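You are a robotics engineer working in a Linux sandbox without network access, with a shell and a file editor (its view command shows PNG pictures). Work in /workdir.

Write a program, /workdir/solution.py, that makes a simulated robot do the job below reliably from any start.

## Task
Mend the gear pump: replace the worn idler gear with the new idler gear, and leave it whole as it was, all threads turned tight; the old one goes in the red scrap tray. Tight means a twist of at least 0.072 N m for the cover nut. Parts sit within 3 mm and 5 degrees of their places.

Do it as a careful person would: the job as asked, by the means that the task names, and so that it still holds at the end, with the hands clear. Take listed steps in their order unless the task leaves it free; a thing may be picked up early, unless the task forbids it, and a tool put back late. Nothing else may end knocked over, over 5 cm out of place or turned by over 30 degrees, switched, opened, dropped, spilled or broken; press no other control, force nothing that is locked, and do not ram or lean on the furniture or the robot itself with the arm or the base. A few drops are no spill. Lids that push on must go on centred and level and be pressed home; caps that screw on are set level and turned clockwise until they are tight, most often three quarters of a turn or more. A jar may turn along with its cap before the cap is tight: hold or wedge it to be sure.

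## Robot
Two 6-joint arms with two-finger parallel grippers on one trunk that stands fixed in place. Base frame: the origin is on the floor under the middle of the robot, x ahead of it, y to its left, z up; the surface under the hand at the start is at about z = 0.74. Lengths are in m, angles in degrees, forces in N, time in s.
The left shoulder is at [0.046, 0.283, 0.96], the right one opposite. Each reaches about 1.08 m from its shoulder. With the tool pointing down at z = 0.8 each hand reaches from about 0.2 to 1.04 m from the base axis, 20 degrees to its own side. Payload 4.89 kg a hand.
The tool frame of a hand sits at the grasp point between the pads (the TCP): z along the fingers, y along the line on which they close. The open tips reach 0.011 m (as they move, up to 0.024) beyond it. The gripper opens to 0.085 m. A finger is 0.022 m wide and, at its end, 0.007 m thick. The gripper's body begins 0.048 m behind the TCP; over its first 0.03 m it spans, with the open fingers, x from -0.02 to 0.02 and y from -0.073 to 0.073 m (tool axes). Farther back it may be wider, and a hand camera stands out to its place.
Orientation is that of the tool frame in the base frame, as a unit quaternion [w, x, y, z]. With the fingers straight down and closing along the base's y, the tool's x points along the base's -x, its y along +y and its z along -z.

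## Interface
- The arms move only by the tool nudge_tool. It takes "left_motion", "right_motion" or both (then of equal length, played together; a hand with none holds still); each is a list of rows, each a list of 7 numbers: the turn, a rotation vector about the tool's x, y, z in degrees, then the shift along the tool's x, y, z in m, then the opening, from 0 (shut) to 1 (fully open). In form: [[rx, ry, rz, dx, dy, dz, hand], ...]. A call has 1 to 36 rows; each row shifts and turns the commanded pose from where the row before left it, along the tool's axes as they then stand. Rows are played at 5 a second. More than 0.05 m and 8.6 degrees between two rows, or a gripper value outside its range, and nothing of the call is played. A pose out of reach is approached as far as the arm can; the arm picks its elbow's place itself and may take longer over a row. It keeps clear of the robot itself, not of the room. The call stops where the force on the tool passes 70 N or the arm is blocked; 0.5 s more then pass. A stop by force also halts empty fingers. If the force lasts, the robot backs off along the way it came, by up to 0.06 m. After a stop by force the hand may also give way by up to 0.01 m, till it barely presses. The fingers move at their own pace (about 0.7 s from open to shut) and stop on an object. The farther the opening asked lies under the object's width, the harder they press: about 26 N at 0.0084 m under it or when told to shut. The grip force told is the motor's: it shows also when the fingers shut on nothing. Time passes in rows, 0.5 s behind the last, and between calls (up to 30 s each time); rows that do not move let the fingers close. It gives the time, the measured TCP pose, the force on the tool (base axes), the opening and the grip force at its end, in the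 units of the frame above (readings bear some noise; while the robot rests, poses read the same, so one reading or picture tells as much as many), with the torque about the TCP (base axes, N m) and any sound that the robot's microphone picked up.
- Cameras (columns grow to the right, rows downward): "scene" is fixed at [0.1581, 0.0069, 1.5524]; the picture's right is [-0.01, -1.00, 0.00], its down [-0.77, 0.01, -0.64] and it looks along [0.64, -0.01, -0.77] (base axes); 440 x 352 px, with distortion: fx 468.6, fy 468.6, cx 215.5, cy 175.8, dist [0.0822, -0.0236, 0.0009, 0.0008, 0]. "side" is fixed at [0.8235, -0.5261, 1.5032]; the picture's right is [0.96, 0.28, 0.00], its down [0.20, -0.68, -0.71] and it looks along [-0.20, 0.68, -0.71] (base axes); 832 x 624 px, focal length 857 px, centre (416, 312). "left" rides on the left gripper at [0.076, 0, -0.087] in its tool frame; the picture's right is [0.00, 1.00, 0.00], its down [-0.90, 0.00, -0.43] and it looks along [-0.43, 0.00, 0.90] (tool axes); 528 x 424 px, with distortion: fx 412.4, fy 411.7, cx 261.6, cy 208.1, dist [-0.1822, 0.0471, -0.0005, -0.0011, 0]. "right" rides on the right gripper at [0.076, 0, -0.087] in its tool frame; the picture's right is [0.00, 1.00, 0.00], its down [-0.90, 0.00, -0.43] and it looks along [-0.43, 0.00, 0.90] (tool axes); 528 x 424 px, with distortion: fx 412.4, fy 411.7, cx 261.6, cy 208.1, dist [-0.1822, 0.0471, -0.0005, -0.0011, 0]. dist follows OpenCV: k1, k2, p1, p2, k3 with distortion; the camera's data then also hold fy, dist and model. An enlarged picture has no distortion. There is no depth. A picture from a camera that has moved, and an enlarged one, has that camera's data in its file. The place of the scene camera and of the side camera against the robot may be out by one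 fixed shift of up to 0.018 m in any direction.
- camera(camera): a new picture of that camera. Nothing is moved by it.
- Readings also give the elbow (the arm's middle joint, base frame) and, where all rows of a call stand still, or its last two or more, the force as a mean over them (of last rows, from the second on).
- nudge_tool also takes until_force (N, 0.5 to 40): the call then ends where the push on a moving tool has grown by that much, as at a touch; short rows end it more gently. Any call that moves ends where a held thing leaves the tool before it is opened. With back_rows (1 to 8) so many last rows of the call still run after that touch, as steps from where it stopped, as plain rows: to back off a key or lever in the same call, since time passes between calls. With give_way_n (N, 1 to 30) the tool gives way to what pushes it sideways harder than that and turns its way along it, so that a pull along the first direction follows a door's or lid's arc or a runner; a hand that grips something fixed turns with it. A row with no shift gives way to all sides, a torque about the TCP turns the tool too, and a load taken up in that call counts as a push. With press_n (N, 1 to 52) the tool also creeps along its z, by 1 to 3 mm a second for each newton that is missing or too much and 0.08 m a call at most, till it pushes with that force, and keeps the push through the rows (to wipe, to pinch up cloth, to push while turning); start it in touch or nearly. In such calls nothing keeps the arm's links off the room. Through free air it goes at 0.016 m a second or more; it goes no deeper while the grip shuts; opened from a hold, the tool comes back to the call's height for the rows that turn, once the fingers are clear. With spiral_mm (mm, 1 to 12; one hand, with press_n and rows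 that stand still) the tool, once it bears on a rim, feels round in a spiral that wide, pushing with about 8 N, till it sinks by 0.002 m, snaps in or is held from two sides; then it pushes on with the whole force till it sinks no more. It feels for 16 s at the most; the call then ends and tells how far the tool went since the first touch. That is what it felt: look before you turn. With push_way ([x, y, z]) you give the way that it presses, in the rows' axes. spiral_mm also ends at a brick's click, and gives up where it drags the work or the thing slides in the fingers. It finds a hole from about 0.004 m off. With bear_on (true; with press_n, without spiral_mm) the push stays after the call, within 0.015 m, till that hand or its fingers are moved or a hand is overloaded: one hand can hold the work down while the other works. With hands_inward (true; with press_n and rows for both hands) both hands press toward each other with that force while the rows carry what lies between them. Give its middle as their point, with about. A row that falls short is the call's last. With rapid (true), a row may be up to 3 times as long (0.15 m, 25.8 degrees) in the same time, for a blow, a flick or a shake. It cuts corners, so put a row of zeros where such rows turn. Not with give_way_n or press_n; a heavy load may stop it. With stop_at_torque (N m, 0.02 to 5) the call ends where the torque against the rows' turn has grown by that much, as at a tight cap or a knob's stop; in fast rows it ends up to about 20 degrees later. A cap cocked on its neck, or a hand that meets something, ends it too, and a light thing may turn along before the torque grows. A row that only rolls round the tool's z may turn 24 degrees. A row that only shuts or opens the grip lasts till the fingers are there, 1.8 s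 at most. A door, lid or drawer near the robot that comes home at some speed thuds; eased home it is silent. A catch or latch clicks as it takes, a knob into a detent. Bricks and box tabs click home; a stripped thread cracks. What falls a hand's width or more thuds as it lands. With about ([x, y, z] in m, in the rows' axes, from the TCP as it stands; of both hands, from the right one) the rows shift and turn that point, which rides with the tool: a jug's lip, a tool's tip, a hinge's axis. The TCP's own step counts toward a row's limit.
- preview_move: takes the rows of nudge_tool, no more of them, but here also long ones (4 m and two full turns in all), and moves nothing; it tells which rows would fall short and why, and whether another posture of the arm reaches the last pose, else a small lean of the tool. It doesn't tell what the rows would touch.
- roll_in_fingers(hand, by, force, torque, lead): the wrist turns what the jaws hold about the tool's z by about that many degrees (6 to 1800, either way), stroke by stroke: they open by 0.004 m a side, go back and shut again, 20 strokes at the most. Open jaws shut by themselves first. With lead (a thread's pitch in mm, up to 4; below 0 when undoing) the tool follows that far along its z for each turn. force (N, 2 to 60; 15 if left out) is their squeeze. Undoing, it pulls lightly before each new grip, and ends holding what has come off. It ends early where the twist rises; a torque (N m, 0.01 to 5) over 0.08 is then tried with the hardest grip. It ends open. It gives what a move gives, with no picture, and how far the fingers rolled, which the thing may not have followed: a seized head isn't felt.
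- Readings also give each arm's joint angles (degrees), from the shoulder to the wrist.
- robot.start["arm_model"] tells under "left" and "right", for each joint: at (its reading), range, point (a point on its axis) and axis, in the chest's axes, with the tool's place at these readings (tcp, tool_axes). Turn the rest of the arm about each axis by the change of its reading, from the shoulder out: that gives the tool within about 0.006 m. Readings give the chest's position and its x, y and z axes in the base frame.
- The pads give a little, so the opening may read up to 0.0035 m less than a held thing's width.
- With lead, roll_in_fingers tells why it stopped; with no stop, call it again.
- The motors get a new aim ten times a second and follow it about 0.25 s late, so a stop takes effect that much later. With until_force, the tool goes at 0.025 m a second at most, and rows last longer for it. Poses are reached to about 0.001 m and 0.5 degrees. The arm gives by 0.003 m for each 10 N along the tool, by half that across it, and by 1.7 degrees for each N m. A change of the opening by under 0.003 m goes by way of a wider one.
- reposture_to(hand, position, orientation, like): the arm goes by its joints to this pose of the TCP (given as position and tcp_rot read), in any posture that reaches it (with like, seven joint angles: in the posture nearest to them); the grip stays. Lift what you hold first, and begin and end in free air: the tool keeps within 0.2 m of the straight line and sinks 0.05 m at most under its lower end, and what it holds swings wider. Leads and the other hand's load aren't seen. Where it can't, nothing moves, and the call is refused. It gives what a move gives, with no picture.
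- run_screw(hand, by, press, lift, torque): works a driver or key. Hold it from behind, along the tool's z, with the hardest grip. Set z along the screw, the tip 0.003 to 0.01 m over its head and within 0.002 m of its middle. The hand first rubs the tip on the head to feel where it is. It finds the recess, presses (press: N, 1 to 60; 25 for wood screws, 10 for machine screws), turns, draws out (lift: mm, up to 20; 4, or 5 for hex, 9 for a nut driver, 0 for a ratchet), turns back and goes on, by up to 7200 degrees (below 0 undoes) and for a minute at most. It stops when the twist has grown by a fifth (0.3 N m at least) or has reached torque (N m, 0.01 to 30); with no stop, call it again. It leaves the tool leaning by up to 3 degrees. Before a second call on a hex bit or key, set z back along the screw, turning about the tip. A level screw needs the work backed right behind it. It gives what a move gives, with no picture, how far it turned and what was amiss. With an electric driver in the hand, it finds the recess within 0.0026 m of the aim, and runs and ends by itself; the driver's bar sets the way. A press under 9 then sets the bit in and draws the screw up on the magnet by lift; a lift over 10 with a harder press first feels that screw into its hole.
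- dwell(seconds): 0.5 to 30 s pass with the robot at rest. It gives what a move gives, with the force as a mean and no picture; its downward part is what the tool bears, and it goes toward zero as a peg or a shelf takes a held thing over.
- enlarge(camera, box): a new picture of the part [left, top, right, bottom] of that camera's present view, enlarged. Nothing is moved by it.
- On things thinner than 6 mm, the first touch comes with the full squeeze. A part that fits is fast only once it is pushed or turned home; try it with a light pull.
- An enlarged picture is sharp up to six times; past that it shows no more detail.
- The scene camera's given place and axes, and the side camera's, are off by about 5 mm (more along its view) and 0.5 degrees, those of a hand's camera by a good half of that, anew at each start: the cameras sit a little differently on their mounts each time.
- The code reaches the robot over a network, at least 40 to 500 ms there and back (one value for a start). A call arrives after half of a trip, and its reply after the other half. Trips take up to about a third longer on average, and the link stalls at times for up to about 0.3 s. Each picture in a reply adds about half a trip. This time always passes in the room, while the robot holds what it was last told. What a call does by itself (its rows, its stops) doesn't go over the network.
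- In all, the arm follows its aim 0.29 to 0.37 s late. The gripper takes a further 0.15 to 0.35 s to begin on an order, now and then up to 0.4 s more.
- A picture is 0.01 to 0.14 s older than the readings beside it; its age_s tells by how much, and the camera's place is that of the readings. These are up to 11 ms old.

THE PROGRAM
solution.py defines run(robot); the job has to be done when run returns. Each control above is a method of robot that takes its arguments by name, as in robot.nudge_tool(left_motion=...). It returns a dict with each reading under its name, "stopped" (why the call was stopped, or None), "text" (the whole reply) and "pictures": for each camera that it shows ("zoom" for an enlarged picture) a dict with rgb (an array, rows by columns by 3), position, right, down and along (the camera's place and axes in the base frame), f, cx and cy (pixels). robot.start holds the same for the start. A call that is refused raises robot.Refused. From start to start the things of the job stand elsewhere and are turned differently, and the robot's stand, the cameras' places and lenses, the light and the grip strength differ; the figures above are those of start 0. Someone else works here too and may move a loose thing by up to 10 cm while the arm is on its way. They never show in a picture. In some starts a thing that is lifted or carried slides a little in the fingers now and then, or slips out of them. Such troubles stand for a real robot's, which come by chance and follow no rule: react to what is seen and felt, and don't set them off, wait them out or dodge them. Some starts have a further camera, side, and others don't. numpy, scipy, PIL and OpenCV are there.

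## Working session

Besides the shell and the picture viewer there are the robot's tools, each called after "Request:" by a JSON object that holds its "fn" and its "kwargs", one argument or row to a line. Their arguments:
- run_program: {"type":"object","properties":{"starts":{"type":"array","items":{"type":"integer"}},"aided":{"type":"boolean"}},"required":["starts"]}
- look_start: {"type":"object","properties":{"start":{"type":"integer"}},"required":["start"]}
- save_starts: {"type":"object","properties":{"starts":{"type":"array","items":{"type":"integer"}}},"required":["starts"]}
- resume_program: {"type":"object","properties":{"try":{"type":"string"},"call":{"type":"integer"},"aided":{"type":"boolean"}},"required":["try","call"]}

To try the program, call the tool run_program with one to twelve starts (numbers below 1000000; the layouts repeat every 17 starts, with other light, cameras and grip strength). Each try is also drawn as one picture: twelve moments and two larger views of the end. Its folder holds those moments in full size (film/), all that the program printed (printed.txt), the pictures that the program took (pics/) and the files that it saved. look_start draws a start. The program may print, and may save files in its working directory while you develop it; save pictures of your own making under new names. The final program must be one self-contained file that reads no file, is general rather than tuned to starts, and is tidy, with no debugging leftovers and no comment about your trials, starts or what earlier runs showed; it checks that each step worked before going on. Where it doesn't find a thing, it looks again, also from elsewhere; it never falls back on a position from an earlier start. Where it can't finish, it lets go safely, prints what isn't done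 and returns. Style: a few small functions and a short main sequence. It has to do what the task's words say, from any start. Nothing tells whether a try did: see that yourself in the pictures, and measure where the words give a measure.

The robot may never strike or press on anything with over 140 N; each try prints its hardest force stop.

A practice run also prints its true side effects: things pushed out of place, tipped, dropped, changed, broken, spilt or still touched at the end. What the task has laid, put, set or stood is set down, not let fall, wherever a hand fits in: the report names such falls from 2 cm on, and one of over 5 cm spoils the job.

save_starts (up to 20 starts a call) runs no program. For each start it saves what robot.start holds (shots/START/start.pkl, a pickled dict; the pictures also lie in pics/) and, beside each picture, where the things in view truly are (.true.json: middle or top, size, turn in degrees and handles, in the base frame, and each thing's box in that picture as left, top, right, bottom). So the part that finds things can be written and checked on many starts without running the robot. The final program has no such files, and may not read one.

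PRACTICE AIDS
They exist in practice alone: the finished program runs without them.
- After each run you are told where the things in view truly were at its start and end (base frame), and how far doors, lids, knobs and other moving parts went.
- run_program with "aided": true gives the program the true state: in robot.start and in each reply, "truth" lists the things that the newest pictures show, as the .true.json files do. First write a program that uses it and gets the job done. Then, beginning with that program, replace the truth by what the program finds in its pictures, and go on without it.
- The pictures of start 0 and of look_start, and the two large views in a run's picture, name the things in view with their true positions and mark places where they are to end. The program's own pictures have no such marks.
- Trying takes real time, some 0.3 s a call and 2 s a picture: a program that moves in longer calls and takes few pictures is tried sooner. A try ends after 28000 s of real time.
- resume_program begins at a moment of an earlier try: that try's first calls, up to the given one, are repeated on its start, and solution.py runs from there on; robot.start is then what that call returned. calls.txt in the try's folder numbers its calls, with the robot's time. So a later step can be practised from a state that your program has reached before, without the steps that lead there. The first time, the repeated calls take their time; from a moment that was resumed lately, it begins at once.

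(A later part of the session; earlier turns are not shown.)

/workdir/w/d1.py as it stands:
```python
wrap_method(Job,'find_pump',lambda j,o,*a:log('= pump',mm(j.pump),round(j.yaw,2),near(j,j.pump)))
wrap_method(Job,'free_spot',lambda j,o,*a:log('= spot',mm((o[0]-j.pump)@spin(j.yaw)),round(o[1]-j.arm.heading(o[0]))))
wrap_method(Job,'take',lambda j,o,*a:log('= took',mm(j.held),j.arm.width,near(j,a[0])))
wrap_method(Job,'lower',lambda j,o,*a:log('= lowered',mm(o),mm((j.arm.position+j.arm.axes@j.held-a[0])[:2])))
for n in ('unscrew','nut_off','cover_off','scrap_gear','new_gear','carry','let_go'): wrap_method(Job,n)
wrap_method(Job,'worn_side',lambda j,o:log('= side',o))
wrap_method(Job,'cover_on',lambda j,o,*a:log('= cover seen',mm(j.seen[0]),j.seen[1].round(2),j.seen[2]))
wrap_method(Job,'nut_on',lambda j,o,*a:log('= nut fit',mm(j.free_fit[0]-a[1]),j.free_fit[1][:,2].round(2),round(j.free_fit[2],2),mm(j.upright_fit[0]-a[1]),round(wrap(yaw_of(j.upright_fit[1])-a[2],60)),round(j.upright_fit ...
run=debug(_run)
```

```bash
cd /workdir; for s in 0 2 10 20 32; do echo "== $s"; grep -B9 -m1 Traceback runs/014_start$s/log.txt | cut -c1-210; done; grep -h '!!!' runs/014_start*/log.txt | cut -c1-200
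```

```text
== 0
> take [719.6  72.9 739.3]  0.013 0 0.0025
      #285 t=632.0 n=15 p=[721.   74.2 885. ] yaw=-92.6 lean=[0.1 0.1] w=22.5 g=0.0 F=[-0.5, 0.28, 0.09] T=0.03  
      #286 t=633.9 n=5 p=[719.5  72.4 783.7] yaw=-92.4 lean=[0.1 0.1] w=22.5 g=0.1 F=[0.08, -0.23, -0.43] T=0.01  
      #287 t=635.3 n=3 p=[719.4  73.7 787.8] yaw=-92.4 lean=[0.1 0.1] w=22.5 g=0.0 F=[-0.01, -0.01, -0.09] T=0.02  
      #288 t=636.7 n=3 p=[719.4  73.7 787.8] yaw=-93.0 lean=[0.1 0.1] w=22.5 g=0.1 F=[0.21, 0.04, -0.16] T=-0.03  
      #289 t=638.2 n=3 p=[719.2  72.5 788.8] yaw=-93.0 lean=[0.1 0.1] w=22.5 g=0.0 F=[0.1, -0.1, -0.1] T=0.01  
      #290 t=641.9 n=15 p=[719.   72.  763.9] yaw=-93.0 lean=[0.1 0.1] w=22.5 g=0.0 F=[-0.8, -0.2, 0.6] T=0.0 {'until_force': 3} 
      #291 t=643.4 n=3 p=[719.2  73.9 766.1] yaw=-92.5 lean=[0.1 0.1] w=22.5 g=0.1 F=[-0.08, 0.19, 0.01] T=-0.01  
      #292 t=644.8 n=1 p=[719.2  73.8 766. ] yaw=-92.5 lean=[0.1 0.1] w=0.0 g=18.0 F=[-0.14, -0.13, 0.1] T=-0.02  
Traceback (most recent call last):
== 2
      #86 t=210.2 n=1 p=[579.9 331.6 859. ] yaw=-144.8 lean=[ 0.1 -0.1] w=12.7 g=27.9 F=[0.91, -0.93, 0.1] T=-0.01  
      #87 t=213.6 n=13 p=[579.8 331.6 859.2] yaw=155.0 lean=[0.1 0.3] w=12.7 g=27.8 F=[-0.4, 0.7, -0.6] T=0.0  
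      #88 t=215.8 n=7 p=[579.  331.8 869.8] yaw=154.9 lean=[0.2 0.3] w=12.7 g=27.8 F=[0.5, -0.2, -0.3] T=-0.01 {'until_force': 8} 
> carry [556.  457.8 739.4]  0.11599999999999999
      #89 t=217.2 n=3 p=[578.4 331.  881. ] yaw=154.9 lean=[0.1 0.3] w=12.7 g=28.0 F=[-0.03, -0.03, -0.19] T=-0.01  
      #90 t=220.9 n=14 p=[555.2 459.6 880.4] yaw=-39.9 lean=[ 0.2 -0.3] w=12.7 g=27.8 F=[0.01, 0.59, -0.18] T=0.03  
> lower [556.  457.8 739.4]  0.012
      #91 t=222.7 n=5 p=[555.4 455.7 779.1] yaw=-39.8 lean=[ 0.2 -0.1] w=12.7 g=27.8 F=[0.26, 0.11, -0.59] T=-0.01  
      #92 t=224.1 n=3 p=[556.7 457.4 783.7] yaw=-39.8 lean=[-0.  -0.4] w=0.3 g=18.3 F=[-0.53, -5.01, 14.82] T=-0.05  
Traceback (most recent call last):
== 10
      #279 t=579.1 n=5 p=[ 808.1 -153.   886.2] yaw=-44.9 lean=[0.  0.1] w=22.7 g=23.1 F=[-0.27, -0.12, -3.89] T=-0.01  
      #280 t=581.2 n=7 p=[694.9 -43.2 882.8] yaw=-44.9 lean=[0.  0.1] w=22.7 g=23.6 F=[-0.36, 0.54, -4.71] T=0.0  
      #281 picture
> lower [694.3 -41.  818.4]  0.03 10
      #282 t=582.8 n=3 p=[695.  -41.3 881.1] yaw=-44.9 lean=[0.  0.1] w=22.7 g=24.1 F=[0.03, -0.03, -4.62] T=-0.01  
      #283 t=584.1 n=3 p=[693.9 -41.4 881.5] yaw=-44.9 lean=[0.  0.1] w=22.7 g=24.0 F=[-0.28, -0.17, -4.76] T=0.01  
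      #284 t=585.4 n=3 p=[693.9 -41.4 881.5] yaw=-44.9 lean=[0.  0.1] w=22.7 g=23.9 F=[-0.09, -0.29, -4.77] T=0.0  
      #285 t=586.7 n=3 p=[693.9 -41.4 881.5] yaw=-44.9 lean=[0.  0.1] w=22.7 g=23.8 F=[0.0, 0.18, -4.68] T=0.01  
      #286 t=592.3 n=24 p=[694.4 -41.8 850.4] yaw=-45.0 lean=[-0.2 -0.2] w=22.7 g=24.0 F=[-1.5, -0.3, 3.7] T=-0.06 {'until_force': 10} 
Traceback (most recent call last):
== 20
> nut_off (-0.04, 0.03)
> free_spot  [529.9 441.9 740.5] 
= spot [ -40.1 -100.     0. ] 90
> unscrew (-0.04, 0.03)
> take [529.9 441.9 826.5]  0.013 0 0.0025
      #165 t=357.6 n=17 p=[530.4 441.3 885.5] yaw=-149.7 lean=[ 0. -0.] w=22.5 g=0.1 F=[0.21, 0.03, 0.2] T=0.0  
      #166 t=358.9 n=3 p=[529.1 441.8 875.2] yaw=-149.7 lean=[ 0. -0.] w=22.0 g=0.1 F=[0.14, 0.22, -0.13] T=0.02  
      #167 t=360.2 n=3 p=[530. 442. 874.] yaw=-149.7 lean=[ 0. -0.] w=22.0 g=0.0 F=[-0.11, 0.1, -0.02] T=0.0  
      #168 t=363.2 n=15 p=[530.4 441.1 855. ] yaw=-149.7 lean=[ 0. -0.] w=22.0 g=0.0 F=[0.2, 0.3, 1.0] T=0.05 {'until_force': 3} 
Traceback (most recent call last):
== 32
      #101 t=272.3 n=5 p=[523.4 309.1 883.6] yaw=93.4 lean=[ 0. -0.] w=25.1 g=0.0 F=[-0.51, 0.05, 0.67] T=-0.03  
> nut_off (0.04, -0.03)
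> free_spot  [609.9 382.  740.9] 
= spot [132.   -0.2   0. ] 120
> unscrew (0.04, -0.03)
> take [609.9 382.  826.9]  0.013 0 0.0025
      #102 t=276.7 n=16 p=[608.3 382.6 886.7] yaw=-149.9 lean=[-0.1  0.1] w=21.8 g=0.1 F=[0.08, -0.24, -0.19] T=0.0  
      #103 t=278.5 n=3 p=[610.1 382.1 874.9] yaw=-149.7 lean=[-0.1  0.1] w=21.8 g=0.0 F=[-0.01, 0.05, -0.28] T=0.02  
      #104 t=282.1 n=15 p=[609.6 382.5 855. ] yaw=-149.7 lean=[-0.1  0.1] w=21.8 g=0.1 F=[-1.7, -0.1, 0.6] T=0.0 {'until_force': 3} 
Traceback (most recent call last):
```

```bash
cd /workdir && awk '/> nut_on/{c++} c==1' runs/014_start17/log.txt | cut -c1-200 | head -60
```

```text
> nut_on (-0.04, 0.03) [722.4  83.1 739.9] 117.94602089352307
      #249 t=546.7 n=9 p=[696.2  67.6 883.9] yaw=28.0 lean=[-0.3 -0.3] w=60.0 g=0.1 F=[0.1, 0.54, 0.14] T=-0.03  
      #250 picture
      #251 t=550.1 n=10 p=[749.   67.6 885.4] yaw=147.6 lean=[-0.3  0.2] w=85.0 g=0.0 F=[-0.05, 0.08, 0.19] T=-0.02  
      #252 picture
> take [723.   83.6 739.9]  0.013 0 0.0025
      #253 t=553.3 n=6 p=[722.3  83.4 885.1] yaw=117.9 lean=[0.1 0.1] w=22.1 g=0.1 F=[-0.25, 0.31, -0.25] T=0.02  
      #254 t=555.0 n=5 p=[722.5  82.7 787.3] yaw=117.9 lean=[0.1 0.1] w=22.1 g=0.0 F=[0.13, 0.12, -0.51] T=0.0  
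      #255 t=556.3 n=3 p=[723.1  83.8 787.7] yaw=117.9 lean=[0.1 0.1] w=22.1 g=0.1 F=[0.08, 0.23, -0.13] T=-0.02  
      #256 t=559.8 n=15 p=[723.9  83.9 763.9] yaw=117.9 lean=[0.1 0.1] w=22.1 g=0.0 F=[-0.8, 0.7, 0.9] T=0.01 {'until_force': 3} 
      #257 t=561.1 n=3 p=[723.1  83.3 766. ] yaw=117.9 lean=[0.1 0.1] w=22.1 g=0.1 F=[-0.04, -0.17, -0.01] T=-0.01  
      #258 t=562.4 n=1 p=[723.   83.3 766.2] yaw=117.9 lean=[0.1 0.1] w=12.5 g=20.3 F=[-0.02, -0.1, 0.29] T=-0.01  
= took [-0.3 -0.  25.9] 0.0125 cover nut est-true [-0.   0.6] z 0.75 yaw -152.0 tilt 0
> carry [687.3   8.6 825.9]  0.11599999999999999
      #259 t=564.1 n=5 p=[722.3  83.4 881.1] yaw=117.9 lean=[0.1 0.1] w=12.5 g=20.8 F=[-0.28, -0.4, 0.31] T=-0.03  
      #260 t=566.2 n=7 p=[687.3   8.4 881.8] yaw=174.3 lean=[-0.1 -0.3] w=12.5 g=21.1 F=[0.18, 0.02, -0.2] T=0.03  
> lower [687.3   8.6 825.9]  0.02
      #261 t=567.5 n=3 p=[687.1   9.2 871.8] yaw=174.2 lean=[-0.1 -0.3] w=12.5 g=20.9 F=[0.49, 0.2, -0.27] T=0.0  
      #262 t=568.8 n=3 p=[687.5   8.1 871.9] yaw=174.2 lean=[0.1 0.3] w=12.5 g=20.9 F=[-0.17, -0.26, -0.01] T=0.0  
      #263 t=571.5 n=17 p=[687.3   8.7 858.7] yaw=174.2 lean=[0.1 0.3] w=12.5 g=21.2 F=[0.9, -0.3, 0.3] T=-0.03 {'until_force': 4} 
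= lowered 6.9 [-0.4  0.2]
      #264 t=573.1 n=1 p=[687.3   8.7 858.7] yaw=174.2 lean=[0.1 0.3] w=12.5 g=11.8 F=[0.08, 0.13, 0.21] T=0.04  
      #265 t=574.4 n=3 p=[687.3   8.7 858.7] yaw=174.2 lean=[0.1 0.2] w=12.5 g=12.7 F=[0.1, 0.03, 2.29] T=0.0  
      #266 t=577.7 n=13 p=[687.3   8.6 857.7] yaw=-126.0 lean=[-0.2  0.2] w=12.5 g=12.3 F=[0.0, 0.2, 2.7] T=0.03 {'stop_at_torque': 0.11} 
      #267 t=579.5 n=7 p=[687.3   8.5 857.7] yaw=-125.7 lean=[-0.1  0.2] w=12.5 g=12.4 F=[-0.3, 0.5, -0.5] T=-0.01 {'until_force': 6} 
      #268 t=584.0 n=17 p=[687.3   8.5 858. ] yaw=174.0 lean=[-0.2  0. ] w=21.7 g=0.0 F=[-0.26, -0.34, 0.09] T=0.0  
      #269 t=585.9 n=1 p=[687.3   8.7 858. ] yaw=174.5 lean=[-0.2  0. ] w=12.9 g=12.6 F=[0.13, 0.31, 0.01] T=0.0  
      #270 t=589.2 n=13 p=[687.2   8.5 856.9] yaw=-125.7 lean=[ 0.  -0.3] w=12.9 g=12.6 F=[-1.8, -1.3, 2.2] T=0.01 {'stop_at_torque': 0.11} 
      #271 t=593.9 n=17 p=[688.    9.2 856.2] yaw=174.2 lean=[-0.1  0. ] w=21.5 g=0.1 F=[-0.11, -0.15, -0.13] T=0.04  
      #272 t=595.2 n=3 p=[686.8   8.5 856.4] yaw=174.2 lean=[-0.1  0. ] w=21.5 g=0.1 F=[0.05, -0.16, -0.15] T=-0.02  
      #273 t=597.2 n=1 p=[686.9   8.6 856.5] yaw=174.2 lean=[-0.1  0. ] w=12.9 g=12.7 F=[0.0, 0.15, 0.28] T=0.03  
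      #274 t=600.5 n=13 p=[687.3   8.4 855.4] yaw=-125.7 lean=[ 0. -0.] w=12.9 g=12.0 F=[0.3, -0.3, 0.0] T=0.0 {'stop_at_torque': 0.11} 
      #275 t=605.0 n=17 p=[687.5   8.6 855.1] yaw=174.2 lean=[ 0.1 -0.1] w=21.5 g=0.0 F=[-0.05, -0.06, 0.12] T=0.01  
      #276 t=606.9 n=1 p=[687.5   8.6 855.4] yaw=174.2 lean=[ 0.1 -0.1] w=12.8 g=12.2 F=[0.06, 0.07, 0.35] T=-0.04  
      #277 t=610.2 n=13 p=[687.1   8.8 854.4] yaw=-125.7 lean=[-0.1 -0.1] w=13.1 g=12.8 F=[0.5, -0.2, 0.5] T=0.0 {'stop_at_torque': 0.11} 
      #278 t=614.7 n=17 p=[687.2   9.  854. ] yaw=174.3 lean=[0.1 0.1] w=21.6 g=0.0 F=[0.06, 0.17, -0.19] T=0.01  
      #279 t=616.6 n=1 p=[687.1   8.7 854.3] yaw=174.3 lean=[0.1 0.1] w=12.8 g=12.3 F=[-0.2, -0.54, 0.43] T=-0.01  
      #280 t=619.9 n=13 p=[687.2   8.5 853.2] yaw=-125.7 lean=[-0.1  0.1] w=12.8 g=11.6 F=[-0.7, 0.1, 0.2] T=0.0 {'stop_at_torque': 0.11} 
      #281 t=624.6 n=17 p=[688.    8.3 853.3] yaw=174.3 lean=[ 0.1 -0.1] w=21.9 g=0.1 F=[-0.85, 0.22, 0.11] T=-0.01  
      #282 t=625.9 n=3 p=[687.6   9.4 853.3] yaw=174.2 lean=[ 0.1 -0.1] w=21.9 g=0.1 F=[0.12, 0.21, -0.14] T=-0.01  
      #283 t=627.2 n=3 p=[687.1   8.4 853.5] yaw=174.2 lean=[ 0.1 -0.1] w=21.9 g=0.0 F=[-0.02, 0.29, -0.02] T=-0.05  
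      #284 t=629.2 n=1 p=[687.1   8.7 853.4] yaw=174.2 lean=[ 0.2 -0.1] w=12.8 g=12.4 F=[-0.05, 0.32, 0.08] T=-0.01  
      #285 t=637.9 n=36 p=[687.4   8.5 852.6] yaw=-125.7 lean=[-0.1  0.1] w=12.8 g=12.2 F=[3.0, 2.0, 0.0] T=-0.04 {'stop_at_torque': 0.11} 
      #286 t=643.5 n=17 p=[686.8   8.3 853.1] yaw=174.4 lean=[ 0. -0.] w=21.7 g=0.1 F=[-0.13, 0.09, -0.12] T=0.03  
      #287 t=644.8 n=3 p=[686.8   8.3 853.1] yaw=174.4 lean=[0.  0.1] w=21.7 g=0.1 F=[0.25, 0.58, 0.04] T=0.02  
      #288 t=646.1 n=3 p=[687.    8.6 852.7] yaw=174.4 lean=[ 0. -0.] w=21.7 g=0.0 F=[-0.04, 0.71, 0.87] T=0.03  
      #289 t=648.0 n=1 p=[686.9   8.8 852.6] yaw=174.4 lean=[-0.1  0. ] w=12.8 g=12.4 F=[0.09, 0.54, 0.1] T=-0.02  
      #290 t=650.2 n=36 p=[687.1   8.9 852.4] yaw=122.4 lean=[0.1 0.1] w=13.2 g=12.6 F=[-1.3, 0.6, 0.4] T=-0.11 {'stop_at_torque': 0.11} ['stopped in row 8 (right hand): the torque grew by the amount 
> let_go
      #291 t=651.5 n=1 p=[687.1   8.9 852.4] yaw=122.9 lean=[0.1 0.1] w=25.4 g=0.1 F=[-0.12, -0.23, 0.09] T=0.03  
      #292 t=652.8 n=3 p=[687.3   8.8 885.9] yaw=122.9 lean=[0.1 0.1] w=25.4 g=0.0 F=[-0.19, -0.03, 0.3] T=-0.01  
= nut fit [0.5 0.3 9.4] [ 0. -0.  1.] 0.3 [0.6 0.4 9. ] -1 0.34
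```

```bash
cd /workdir; wc -l src/*.py w/dbg.py w/d1.py; cat src/10_arm.py
```

```text
  190 src/10_arm.py
  166 src/20_picture.py
  176 src/30_parts.py
  246 src/40_job.py
   60 w/dbg.py
    9 w/d1.py
  847 total
"""Mend the gear pump: nuts and cover off, idler gear swapped, cover and nuts on again."""
import cv2
import numpy as np
from scipy import ndimage
from scipy.optimize import least_squares
from scipy.spatial.transform import Rotation

UP = np.array([0.0, 0.0, 1.0])
FULL_OPENING = 0.085
TIP = 0.0238  # how far the nearly shut fingertips reach beyond the TCP
PITCH = 0.00125


class Failed(Exception):
    """A step that could not be done."""


class Dropped(Failed):
    """A part has slipped out of the fingers."""


def spin(degrees):
    return Rotation.from_euler("z", degrees, degrees=True).as_matrix()


def turn_by(vector):
    return Rotation.from_rotvec(vector).as_matrix()


def turn_of(matrix):
    return Rotation.from_matrix(matrix).as_rotvec()


def wrap(degrees, period=360.0):
    return (degrees + period / 2) % period - period / 2


def at_height(point, z):
    return np.array([point[0], point[1], z])


def pointing_down(yaw, lean=(0.0, 0.0, 0.0)):
    """Tool axes with the fingers down and the camera behind the direction yaw."""
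    return turn_by(lean) @ spin(yaw) @ np.diag([-1.0, 1.0, -1.0])


def yaw_and_lean(axes):
    hinge = np.cross(-UP, axes[:, 2])
    lean = hinge / max(np.linalg.norm(hinge), 1e-12) * np.arccos(np.clip(-axes[2, 2], -1, 1))
    level = turn_by(-lean) @ axes
    return np.degrees(np.arctan2(-level[1, 0], -level[0, 0])), lean


class Arm:
    """One arm: its readings, the pose last commanded, and straight moves."""

    def __init__(self, robot, side):
        self.robot, self.side = robot, side
        self.read(robot.start)
        self.aim, self.aim_axes, self.opening = self.position, self.axes, 1.0
        self.holding = False
        model = robot.start["arm_model"][side]
        joints = np.array(model["point"]) + robot.start["chest position"]
        tcp = np.array(model["tcp"]) + robot.start["chest position"]
        across = np.array(model["axis"][1])
        links = np.diff(joints[[1, 3, 4]], axis=0)
        self.shoulder = joints[0]
        self.offset = (tcp - joints[0]) @ across
        self.span = np.linalg.norm(links - np.outer(links @ across, across), axis=1).sum()
        self.hand_length = (tcp - joints[5]) @ self.axes[:, 2]
        self.wrist_length = np.linalg.norm(np.cross(tcp - joints[5], self.axes[:, 2]))

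    def read(self, reply):
        def get(name):
            return reply[f"{self.side}_{name}"]

        self.position = np.array(get("position"))
        self.axes = Rotation.from_quat(np.roll(get("tcp_rot"), -1)).as_matrix()
        self.width = get("gripper_width")
        self.force = np.array(reply.get(f"{self.side}_mean force", get("wrist_force")))
        self.twist = get("ft_torque")[2]
        self.stopped = reply["stopped"]

    def heading(self, point):
        """The yaw at which the last joint is in the middle of its range."""
        x, y = (point - self.shoulder)[:2]
        return np.degrees(np.arctan2(y, x) - np.arcsin(np.clip(self.offset / np.hypot(x, y), -1, 1)))

    def nearest_yaw(self, point, yaw, period, wanted=0.0):
        """Of the yaws alike by period, the one nearest to heading + wanted."""
        middle = self.heading(point) + wanted
        return middle + wrap(yaw - middle, period)

    def reaches(self, point, axes):
        wrist = point - axes[:, 2] * self.hand_length
        out = spin(self.heading(wrist))[:, 0]
        link = np.cross(axes[:, 2], np.cross(UP, out))
        way = wrist - link / np.linalg.norm(link) * self.wrist_length - self.shoulder
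        return 0.25 < np.hypot(way @ out, way[2]) < self.span - 0.012

    def lean(self, point, degrees):
        """A lean that brings the wrist nearer to the shoulder."""
        return -np.radians(degrees) * spin(self.heading(point))[:, 1]

    def play(self, rows, **options):
        """Play rows of [turn, shift, opening]; tells whether they all ran."""
        rows = [[float(value) for value in row] for row in rows]
        for first in range(0, len(rows), 36):
            part = rows[first:first + 36]
            self.read(self.robot.nudge_tool(**{f"{self.side}_motion": part}, **options))
            if self.stopped or "press_n" in options:
                self.aim = self.position
                if np.abs(np.array(part)[:, :3]).max() > 0.3:
                    self.aim_axes = self.axes
            else:
                for row in part:
                    self.aim = self.aim + self.aim_axes @ row[3:6]
                    self.aim_axes = self.aim_axes @ turn_by(np.radians(row[:3]))
            if self.holding and (self.width < 0.006 or "left the tool" in (self.stopped or "")):
                self.holding = False
                raise Dropped("a part slipped out of the fingers")
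            if self.stopped:
                return False
        return True

    def rows_to(self, point, axes, step):
        def unwound(place, tool):
            yaw, lean = yaw_and_lean(tool)
            return self.nearest_yaw(place - tool[:, 2] * self.hand_length, yaw, 360), lean

        (yaw0, lean0), (yaw1, lean1) = unwound(self.aim, self.aim_axes), unwound(point, axes)
        count = int(max(np.linalg.norm(point - self.aim) / step, np.linalg.norm(lean1 - lean0) / 0.09)) + 1
        roll = yaw1 - yaw0 - np.clip(yaw1 - yaw0, -6 * count, 6 * count)
        rolls = [[0, 0, -roll / (abs(roll) // 23 + 1), 0, 0, 0, self.opening]] * int(abs(roll) // 23 + 1)
        # Rolling toward the middle of the joint's range comes first, away from it last.
        roll_first = abs(yaw0 - self.heading(self.aim)) > abs(yaw1 - self.heading(point))
        yaw0, yaw1 = (yaw0 + roll, yaw1) if roll_first else (yaw0, yaw1 - roll)
        tools = [pointing_down(yaw, lean) for yaw, lean in
                 zip(np.linspace(yaw0, yaw1, count + 1), np.linspace(lean0, lean1, count + 1))]
        rows = [[*np.degrees(turn_of(a.T @ b)), *(a.T @ (point - self.aim) / count), self.opening]
                for a, b in zip(tools, tools[1:])]
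        return rows if abs(roll) < 1e-6 else rolls + rows if roll_first else rows + rolls

    def still(self, count=1):
        return [[0, 0, 0, 0, 0, 0, self.opening]] * count

    def open_to(self, width):
        """The row, if one is needed, that brings the fingers to a width."""
        if width is None or abs(width / FULL_OPENING - self.opening) < 1e-6:
            return []
        self.opening = width / FULL_OPENING
        return self.still()

    def move(self, point, axes=None, width=None, step=0.04):
        """A straight move through free air; what it misses by corrects the next one."""
        point, axes = np.asarray(point, float), self.aim_axes if axes is None else axes
        if not self.play(self.open_to(width) + self.rows_to(point, axes, step) + self.still(2)):
            raise Failed(f"the arm was {self.stopped}")
        miss = self.position - self.aim
        self.aim = self.aim + miss * (0.5 if np.linalg.norm(miss) < 0.002 else 0.85)
        self.aim_axes = turn_by(0.4 * turn_of(self.axes @ self.aim_axes.T)) @ self.aim_axes

    def settle(self, point, axes=None, width=None, tip=np.zeros(3)):
        """Move, and correct until a point that rides with the tool is as near as the joints allow."""
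        axes = self.aim_axes if axes is None else axes
        for _ in range(4):
            self.move(point - axes @ tip, axes, width)
            miss = self.position + self.axes @ tip - point
            if np.hypot(*miss[:2]) < 0.0005 and abs(miss[2]) < 0.0012:
                return
        if np.linalg.norm(miss) > 0.003:
            raise Failed("a place was out of reach")

    def rise(self, z, width=None, step=0.04):
        if self.aim[2] < z - 0.003:
            self.move(at_height(self.aim, z), width=width, step=step)

    def feel(self, z, force, step=0.001):
        """Go straight up or down to height z; tells whether something stopped the tool."""
        return not self.play(self.rows_to(at_height(self.aim, z), self.aim_axes, step), until_force=force)

    def grip(self, width):
        self.play(self.open_to(width))

    def screw(self, degrees, width, step=24, **options):
        """Grip and turn along the thread, clockwise for degrees over 0; tells whether all of it ran."""
        count = int(np.ceil(abs(degrees) / step))
        shut = self.open_to(width)
        row = [0, 0, degrees / count, 0, 0, PITCH * degrees / 360 / count, self.opening]
        return self.play(shut + [row] * count, **options)
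```

```bash
cd /workdir; cat src/20_picture.py src/30_parts.py
```

```text
# Tints are (log green/red, log green/blue), with the colour cast taken out.
TINTS = {"bench": (0.24, 0.19), "grey": (0.02, -0.02), "blue": (0.35, -0.39),
         "red": (-1.15, 0.1), "wood": (-0.22, 0.43), "rust": (-0.45, 0.35)}


class Picture:
    """A picture with its lens and the pose of its camera."""

    def __init__(self, data):
        self.rgb = data["rgb"].astype(np.float32)
        self.position = np.array(data["position"])
        self.axes = np.array([data["right"], data["down"], data["along"]]).T
        self.focal = np.array([data["f"], data.get("fy", data["f"])])
        self.centre = np.array([data["cx"], data["cy"]])
        self.dist = np.array(data.get("dist", np.zeros(5)), float)
        logs = np.log(cv2.GaussianBlur(self.rgb, (0, 0), 1.0) + 1)
        tint = logs[..., 1:2] - logs[..., ::2]
        bench = np.array(TINTS["bench"])
        for _ in range(4):
            green = (np.linalg.norm(tint - bench, axis=2) < 0.11) & (self.rgb[..., 1] > 40)
            bench = np.median(tint[green], axis=0) if green.sum() > 500 else bench
        self.tint = (tint - bench + TINTS["bench"]).astype(np.float32)
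        self.light = self.rgb.mean(axis=2) / np.median(self.rgb[green] if green.sum() > 500 else self.rgb)

    def mask(self, colour, within):
        return (np.linalg.norm(self.tint - TINTS[colour], axis=2) < within).astype(np.float32)

    def pixels(self, points):
        seen = (points - self.position) @ self.axes
        x, y = np.moveaxis(np.clip(seen[..., :2] / np.maximum(seen[..., 2:], 0.01), -1.2, 1.2), -1, 0)
        k1, k2, p1, p2, k3 = self.dist
        r2 = x * x + y * y
        gain = 1 + r2 * (k1 + r2 * (k2 + r2 * k3)) + 2 * (p1 * y + p2 * x)
        return np.stack([x * gain + p2 * r2, y * gain + p1 * r2], axis=-1) * self.focal + self.centre

    def ray(self, pixel):
        plain = (np.array(pixel, float).reshape(1, 1, 2) - self.centre) / self.focal
        way = self.axes @ np.append(cv2.undistortPoints(plain, np.eye(3), self.dist), 1)
        return way / np.linalg.norm(way)

    def sample(self, layer, pixels, outside=np.nan):
        places = np.atleast_3d(pixels.T).T.astype(np.float32)
        values = cv2.remap(layer, places[..., 0], places[..., 1], cv2.INTER_LINEAR,
                           borderMode=cv2.BORDER_CONSTANT, borderValue=(outside,) * 3)
        return values.reshape(pixels.shape[:-1] + layer.shape[2:])

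    def at(self, layer, points, outside=np.nan):
        return self.sample(layer, self.pixels(points), outside)


def grid(centre, cells, pitch):
    """A level square of points round centre, cells to each side."""
    x, y = np.meshgrid(*[np.arange(-cells, cells + 1) * pitch] * 2)
    return centre + np.stack([x, y, 0 * x], axis=-1)


class Outline:
    """A level edge of a part: points on it, and the way out of the part at each."""

    def __init__(self, corners, z, closed=True, spacing=0.001):
        corners = np.array(corners, float)
        points, normals = [], []
        for start, end in list(zip(corners, np.roll(corners, -1, axis=0)))[:None if closed else -1]:
            length = np.linalg.norm(end - start)
            count = max(round(length / spacing), 1)
            points += [[*(start + (end - start) * (k + 0.5) / count), z] for k in range(count)]
            normals += [[(end - start)[1] / length, (start - end)[0] / length, 0]] * count
        self.points, self.normals, self.z = np.array(points), np.array(normals), z


def arc(x, y, radius, first, last, count):
    angles = np.radians(np.linspace(first, last, count))
    return [(x + radius * np.cos(a), y + radius * np.sin(a)) for a in angles]


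def rounded(length, width, radius):
    x, y = length / 2 - radius, width / 2 - radius
    return [point for k, (a, b) in enumerate([(x, y), (-x, y), (-x, -y), (x, -y)])
            for point in arc(a, b, radius, 90 * k, 90 * k + 90, 7)]


def match(picture, shape, around, radius, yaws, pitch=0.001):
    """Search round a point for a level part; gives its place, yaw and a score up to 1."""
    reach, scores = int(radius / pitch), 0
    for outline in shape:
        size = int(np.linalg.norm(outline.points[:, :2], axis=1).max() / pitch) + 2
        flat = picture.at(picture.rgb, grid(around + outline.z * UP, reach + size, pitch))
        flat = cv2.GaussianBlur(np.log(flat + 10), (0, 0), 0.8)
        slope = (np.gradient(flat, axis=1) + 1j * np.gradient(flat, axis=0)) ** 2
        slope = np.nan_to_num(slope)
        field = slope.sum(axis=2) / (np.abs(slope).sum(axis=2) + 0.002)
        field = np.dstack([field.real, field.imag]).astype(np.float32)
        layers = []
        for yaw in yaws:
            cells = np.round(outline.points @ spin(yaw).T / pitch).astype(int) + size
            way = (outline.normals @ spin(yaw).T @ [1, 1j, 0]) ** 2
            template = np.zeros((2 * size + 1, 2 * size + 1, 2), np.float32)
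            np.add.at(template, (cells[:, 1], cells[:, 0]), np.c_[way.real, way.imag])
            layers.append(cv2.matchTemplate(field, template, cv2.TM_CCORR))
        scores = scores + np.array(layers) / sum(len(other.points) for other in shape)
    turn, row, column = np.unravel_index(scores.argmax(), scores.shape)
    return around + np.array([column - reach, row - reach, 0]) * pitch, yaws[turn], scores.max()


def nearest_edges(picture, points, normals, reach):
    """For points of an outline: which have an edge near, its pixel, and the way across it."""
    pixels = picture.pixels(points)
    along = picture.pixels(points + 1e-4 * np.cross(UP, normals)) - pixels
    along /= np.linalg.norm(along, axis=1, keepdims=True) + 1e-12
    across = along[:, ::-1] * [1, -1]
    steps = np.arange(-reach - 1, reach + 1.1, 0.5)
    line = pixels[:, None] + steps[:, None] * across[:, None]
    colours = sum(picture.sample(picture.rgb, line + k * along[:, None]) for k in (-1, 0, 1)) / 3
    slope = np.linalg.norm(colours[:, 2:] - colours[:, :-2], axis=2)
    slope = np.nan_to_num(ndimage.gaussian_filter1d(slope, 1.0, axis=1))
    before, here, after = slope[:, :-2], slope[:, 1:-1], slope[:, 2:]
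    peaks = here * (here > before) * (here >= after) * np.exp(-(steps[2:-2] / reach) ** 2)
    best = np.arange(len(points)), peaks.argmax(axis=1)
    between = 0.25 * (before - after)[best] / np.minimum((before - 2 * here + after)[best], -1e-6)
    found = peaks[best] > 4
    return found, (pixels + (steps[2:-2][best[1]] + between)[:, None] * across)[found], across[found]


def fit(pictures, shape, guesses, spread):
    """Fit a part's outlines to the pictures' edges, from one (place, yaw) guess a picture.

    Unknown are the part's shift and turn and, where spread goes on, the camera's on its mount;
    spread tells how far each may be out. Gives the place, the axes and the share of edges met.
    """
    points, normals = np.vstack([o.points for o in shape]), np.vstack([o.normals for o in shape])
    poses = [(place, spin(yaw)) for place, yaw in guesses]
    (start, level), spread = poses[0], np.pad(spread, (0, 12 - len(spread)))
    mounts, values = [(picture.position, picture.axes) for picture in pictures], np.zeros(np.count_nonzero(spread))

    def apply(values):
        change = np.zeros(12)
        change[spread > 0] = values * spread[spread > 0]
        for picture, (position, axes) in zip(pictures, mounts):
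            picture.position, picture.axes = position + axes @ change[6:9], axes @ turn_by(change[9:])
        return start + change[:3], level @ turn_by(change[3:6])

    def misses(values):
        place, axes = apply(values)
        return np.concatenate([((picture.pixels(place + points[found] @ axes.T) - pixels) * across).sum(axis=1)
                               for picture, (found, pixels, across) in zip(pictures, edges)] + [0.4 * values])

    for reach in (3, 2, 2):
        edges = [nearest_edges(picture, place + points @ axes.T, normals @ axes.T, reach)
                 for picture, (place, axes) in zip(pictures, poses)]
        values = least_squares(misses, values, loss="cauchy", f_scale=0.4).x
        poses = [apply(values)] * len(pictures)
    return *poses[0], (np.abs(misses(values)) < 0.8).sum() / len(points) / len(pictures)


def largest(mask):
    labels, _ = ndimage.label(mask)
    return labels == 1 + np.bincount(labels.ravel(), minlength=2)[1:].argmax()


def filled(mask):
    hull = np.zeros(mask.shape, np.uint8)
    if mask.any():
        cv2.fillConvexPoly(hull, cv2.convexHull(cv2.findNonZero(mask.astype(np.uint8))), 1)
    return hull > 0


# The parts. Heights count from a part's foot; the pump's x runs along its cover's long side.
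BENCH_HEIGHT = 0.74
BODY_TOP, COVER_TOP, BLOCK_TOP, TRAY_FLOOR = 0.078, 0.086, 0.036, 0.004
STUDS = [(0.04, 0.03), (-0.04, -0.03), (0.04, -0.03), (-0.04, 0.03)]
POCKET = 0.0155  # from the pump's middle to either gear's
TEETH_TOP = 0.04
COVER_SIZE, NUT_SIZE = (0.1, 0.08), (0.02, 0.02)
TOOTH = [(0.0112, -0.00215), (0.0153, -0.00195), (0.0184, -0.0007)]
TOOTH += [(radius, -side) for radius, side in TOOTH[::-1]]


def cover_shape(foot):
    return [Outline(rounded(0.1002, 0.0802, 0.01), foot + 0.008),
            Outline(rounded(0.0544, 0.0233, 0.009), foot + 0.0188)]


COVER = cover_shape(0)
PUMP = cover_shape(BODY_TOP) + [Outline(rounded(0.1492, 0.1094, 0.0005), 0.007)]
GEAR = [Outline([spin(36 * k)[:2, :2] @ point for k in range(10) for point in TOOTH], TEETH_TOP)]
NUT_MIDDLE = 0.009
NUT = np.array([(*point, z - NUT_MIDDLE) for radius, z, sides in
                [(0.008, 0.0004, 24), (0.0075, 0.0138, 6), (0.0056, 0.0163, 12), (0.0042, 0.0184, 12), (0.002, 0.0197, 6)]
                for point in arc(0, 0, radius, 0, 360, sides + 1)])
WAYS = np.array(arc(0, 0, 1, 0, 345, 24))


def yaw_of(axes):
    return np.degrees(np.arctan2(axes[1, 0], axes[0, 0]))


def patches(pictures, colour):
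    """Rough places of the things of a colour that stand amid the green bench, the likeliest first."""
    points, votes = grid(np.array([0.7, 0, BENCH_HEIGHT + 0.01]), 170, 0.005), 0.0
    for picture in pictures:
        green = ndimage.binary_opening(picture.at(picture.mask("bench", 0.1), points, 0) > 0.5, iterations=2)
        amid = ndimage.binary_erosion(filled(largest(ndimage.binary_dilation(green, iterations=4))), iterations=9)
        amid &= ndimage.binary_dilation(green, iterations=5)
        votes = votes + picture.at(picture.mask(colour, 0.16), points, 0) * amid
    votes = ndimage.gaussian_filter(votes, 9)
    peaks = (votes == ndimage.maximum_filter(votes, 30)) & (votes > 0.01)
    return list(points[peaks][np.argsort(-votes[peaks])])


def locate(picture, shape, around, radius, yaws):
    """The place and yaw of a level part near a point, or None."""
    place, yaw, score = match(picture, shape, around, radius, yaws)
    if score < 0.33:
        return None
    place, axes, share = fit([picture], shape, [(place, yaw)], [0.003, 0.003, 0, 0, 0, 0.1])
    return (place, yaw_of(axes)) if share > 0.5 else None


def dark_patch(picture, point):
    """How far the dark patch nearest to a point reaches in the picture, in each of the WAYS."""
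    steps = np.linspace(-0.03, 0.03, 201) * picture.focal[0] / np.linalg.norm(point - picture.position)
    pixels = picture.pixels(point) + np.stack(np.meshgrid(steps, steps), axis=-1)
    value = picture.sample(picture.rgb, pixels, 128).max(axis=2)
    dark = ndimage.binary_fill_holes(value < 0.6 * np.percentile(value, 3) + 0.4 * np.median(value))
    core = ndimage.distance_transform_edt(dark) > 11
    if not core.any():
        return None
    labels, _ = ndimage.label(core)
    nearest = labels[core][np.linalg.norm(np.argwhere(core) - 100, axis=1).argmin()]
    return (pixels[dark & (ndimage.distance_transform_edt(labels != nearest) < 17)] @ WAYS.T).max(axis=0)


def fit_nut(pictures, around, upright=False):
    """A nut's middle and axes from its dark outline in two pictures, and the miss in pixels."""
    reaches = [dark_patch(picture, around) for picture in pictures]
    if any(reach is None for reach in reaches):
        return around, np.eye(3), np.inf
    free = np.array([0.01, 0.01, 0, 0, 0, 1] if upright else [0.01, 0.01, 0.01, 1, 1, 1])

    def misses(values):
        change = values[:6] * free
        points = around + change[:3] + NUT @ turn_by(change[3:]).T
        return np.concatenate([(picture.pixels(points) @ WAYS.T).max(axis=0) + values[6] - reach
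                               for picture, reach in zip(pictures, reaches)] + [values[6:]])

    starts = [spin(yaw) for yaw in (0, 20, 40)]
    starts += [] if upright else [spin(yaw) @ turn_by([0, 1.6, 0]) for yaw in range(0, 360, 90)]
    best = min((least_squares(misses, [0, 0, 0, *turn_of(start), 0], loss="soft_l1", f_scale=0.5, max_nfev=30)
                for start in starts), key=lambda result: result.cost)
    change = best.x[:6] * free
    return around + change[:3], turn_by(change[3:]), np.abs(best.fun).mean()


class Eye:
    """The camera on a hand."""

    def __init__(self, arm):
        self.arm = arm
        self.learn(Picture(arm.robot.start["pictures"][arm.side]), arm.position, arm.axes)

    def learn(self, picture, tcp, tool):
        self.place, self.turn = tool.T @ (picture.position - tcp), tool.T @ picture.axes

    def shoot(self):
        arm = self.arm
        picture = Picture(arm.robot.camera(camera=arm.side)["pictures"][arm.side])
        picture.position, picture.axes = arm.position + arm.axes @ self.place, arm.axes @ self.turn
        return picture

    def look(self, point, distance=0.2, yaw=None, lean=0):
        """A picture with the point in its middle, taken with the hand above all the parts."""
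        arm = self.arm
        for lean in range(lean, 45, 5):
            axes = pointing_down(arm.heading(point) if yaw is None else yaw, arm.lean(point, lean))
            along = axes @ self.turn[:, 2]
            place = point - axes @ self.place - along * distance
            place += along * max(CLEAR - place[2], 0) / along[2]
            if arm.reaches(place, axes):
                break
        arm.rise(CLEAR)
        arm.move(place, axes, FULL_OPENING if arm.opening > 0.6 else 0.06)
        return self.shoot()


CLEAR = BENCH_HEIGHT + 0.145  # a TCP height at which the fingers, a nut or the cover pass over the pump


def hand_points(width):
    """Points on the outside of the hand, in the tool's axes."""
    half = width / 2
    rings = [(0.011, half + 0.007, TIP), (0.011, half + 0.014, 0.005), (0.014, half + 0.022, -0.018),
             (0.02, half / 2 + 0.048, -0.038), (0.02, 0.073, -0.05), (0.02, 0.04, -0.048), (0.04, 0.04, -0.08)]
    points = [(a * x, b * y, z) for x, y, z in rings for a in (-1, 0, 1) for b in (-1, 1)]
    points += [(x, y, z) for x, z in [(0.055, -0.09), (0.075, -0.083), (0.097, -0.075), (0.115, -0.11), (-0.07, -0.12)]
               for y in (-0.022, 0, 0.022)]
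    return np.array(points)


class Bench:
    """How high things may stand on the bench, from what pictures show to be empty."""

    STEP, CELLS = 0.004, 100

    def __init__(self, pump, yaw, pictures):
        self.centre, self.axes, self.points = pump, spin(yaw), grid(pump, self.CELLS, self.STEP)
        self.heights = np.full(self.points.shape[:2], 0.3)
        for picture in pictures:
            tops = np.ones(picture.light.shape, np.float32)
            for colour, within, top in (("wood", 0.16, BLOCK_TOP), ("red", 0.45, 0.03), ("bench", 0.11, 0)):
                tops[picture.mask(colour, within) > 0] = top
            tops = ndimage.median_filter(tops, 5)
            for height in np.arange(0, 0.2, 0.006):
                empty = picture.at(tops, self.points + height * UP, 1) <= height + 1e-4
                self.heights[empty] = np.minimum(self.heights[empty], height)
        self.top = filled(largest(ndimage.binary_opening(self.heights == 0, iterations=2)))
        self.inland = ndimage.distance_transform_edt(self.top) * self.STEP
        self.heights[((self.points - pump) @ self.axes[:, 1] < 0) & (self.inland < 0.01)] = 0
        self.mark(pump - 0.009 * self.axes[:, 1], (0.156, 0.098), 0.012)
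        self.mark(pump, (0.104, 0.092), COVER_TOP + 0.02)

    def patch(self, point, size):
        """The cells of a rectangle round a point, set square to the pump."""
        return (abs((self.points - point) @ self.axes)[..., :2] <= np.divide(size, 2)).all(axis=2)

    def mark(self, point, size, height):
        self.heights[self.patch(point, size)] = height

    def room(self, size):
        """For each cell, how far a part of this size would stand from the next thing or the bench's edge."""
        free = ndimage.distance_transform_edt((self.heights == 0) & self.top) * self.STEP
        middle = slice(self.CELLS - 17, self.CELLS + 18)
        return ndimage.minimum_filter(free, footprint=self.patch(self.centre, size)[middle, middle])

    def fits(self, place, axes, width, margin=0.008):
        """Whether the hand, coming straight down to this pose, stays clear of everything."""
        points = place + hand_points(width) @ axes.T - self.centre
        around = points[:, None, :2] + margin * WAYS[::3]
        column, row = np.clip(np.round(around / self.STEP).astype(int) + self.CELLS, 0, 2 * self.CELLS).T
        heights = self.heights[row, column]
        return bool(((heights == 0) | (heights + 0.004 < points[:, 2])).all())
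```

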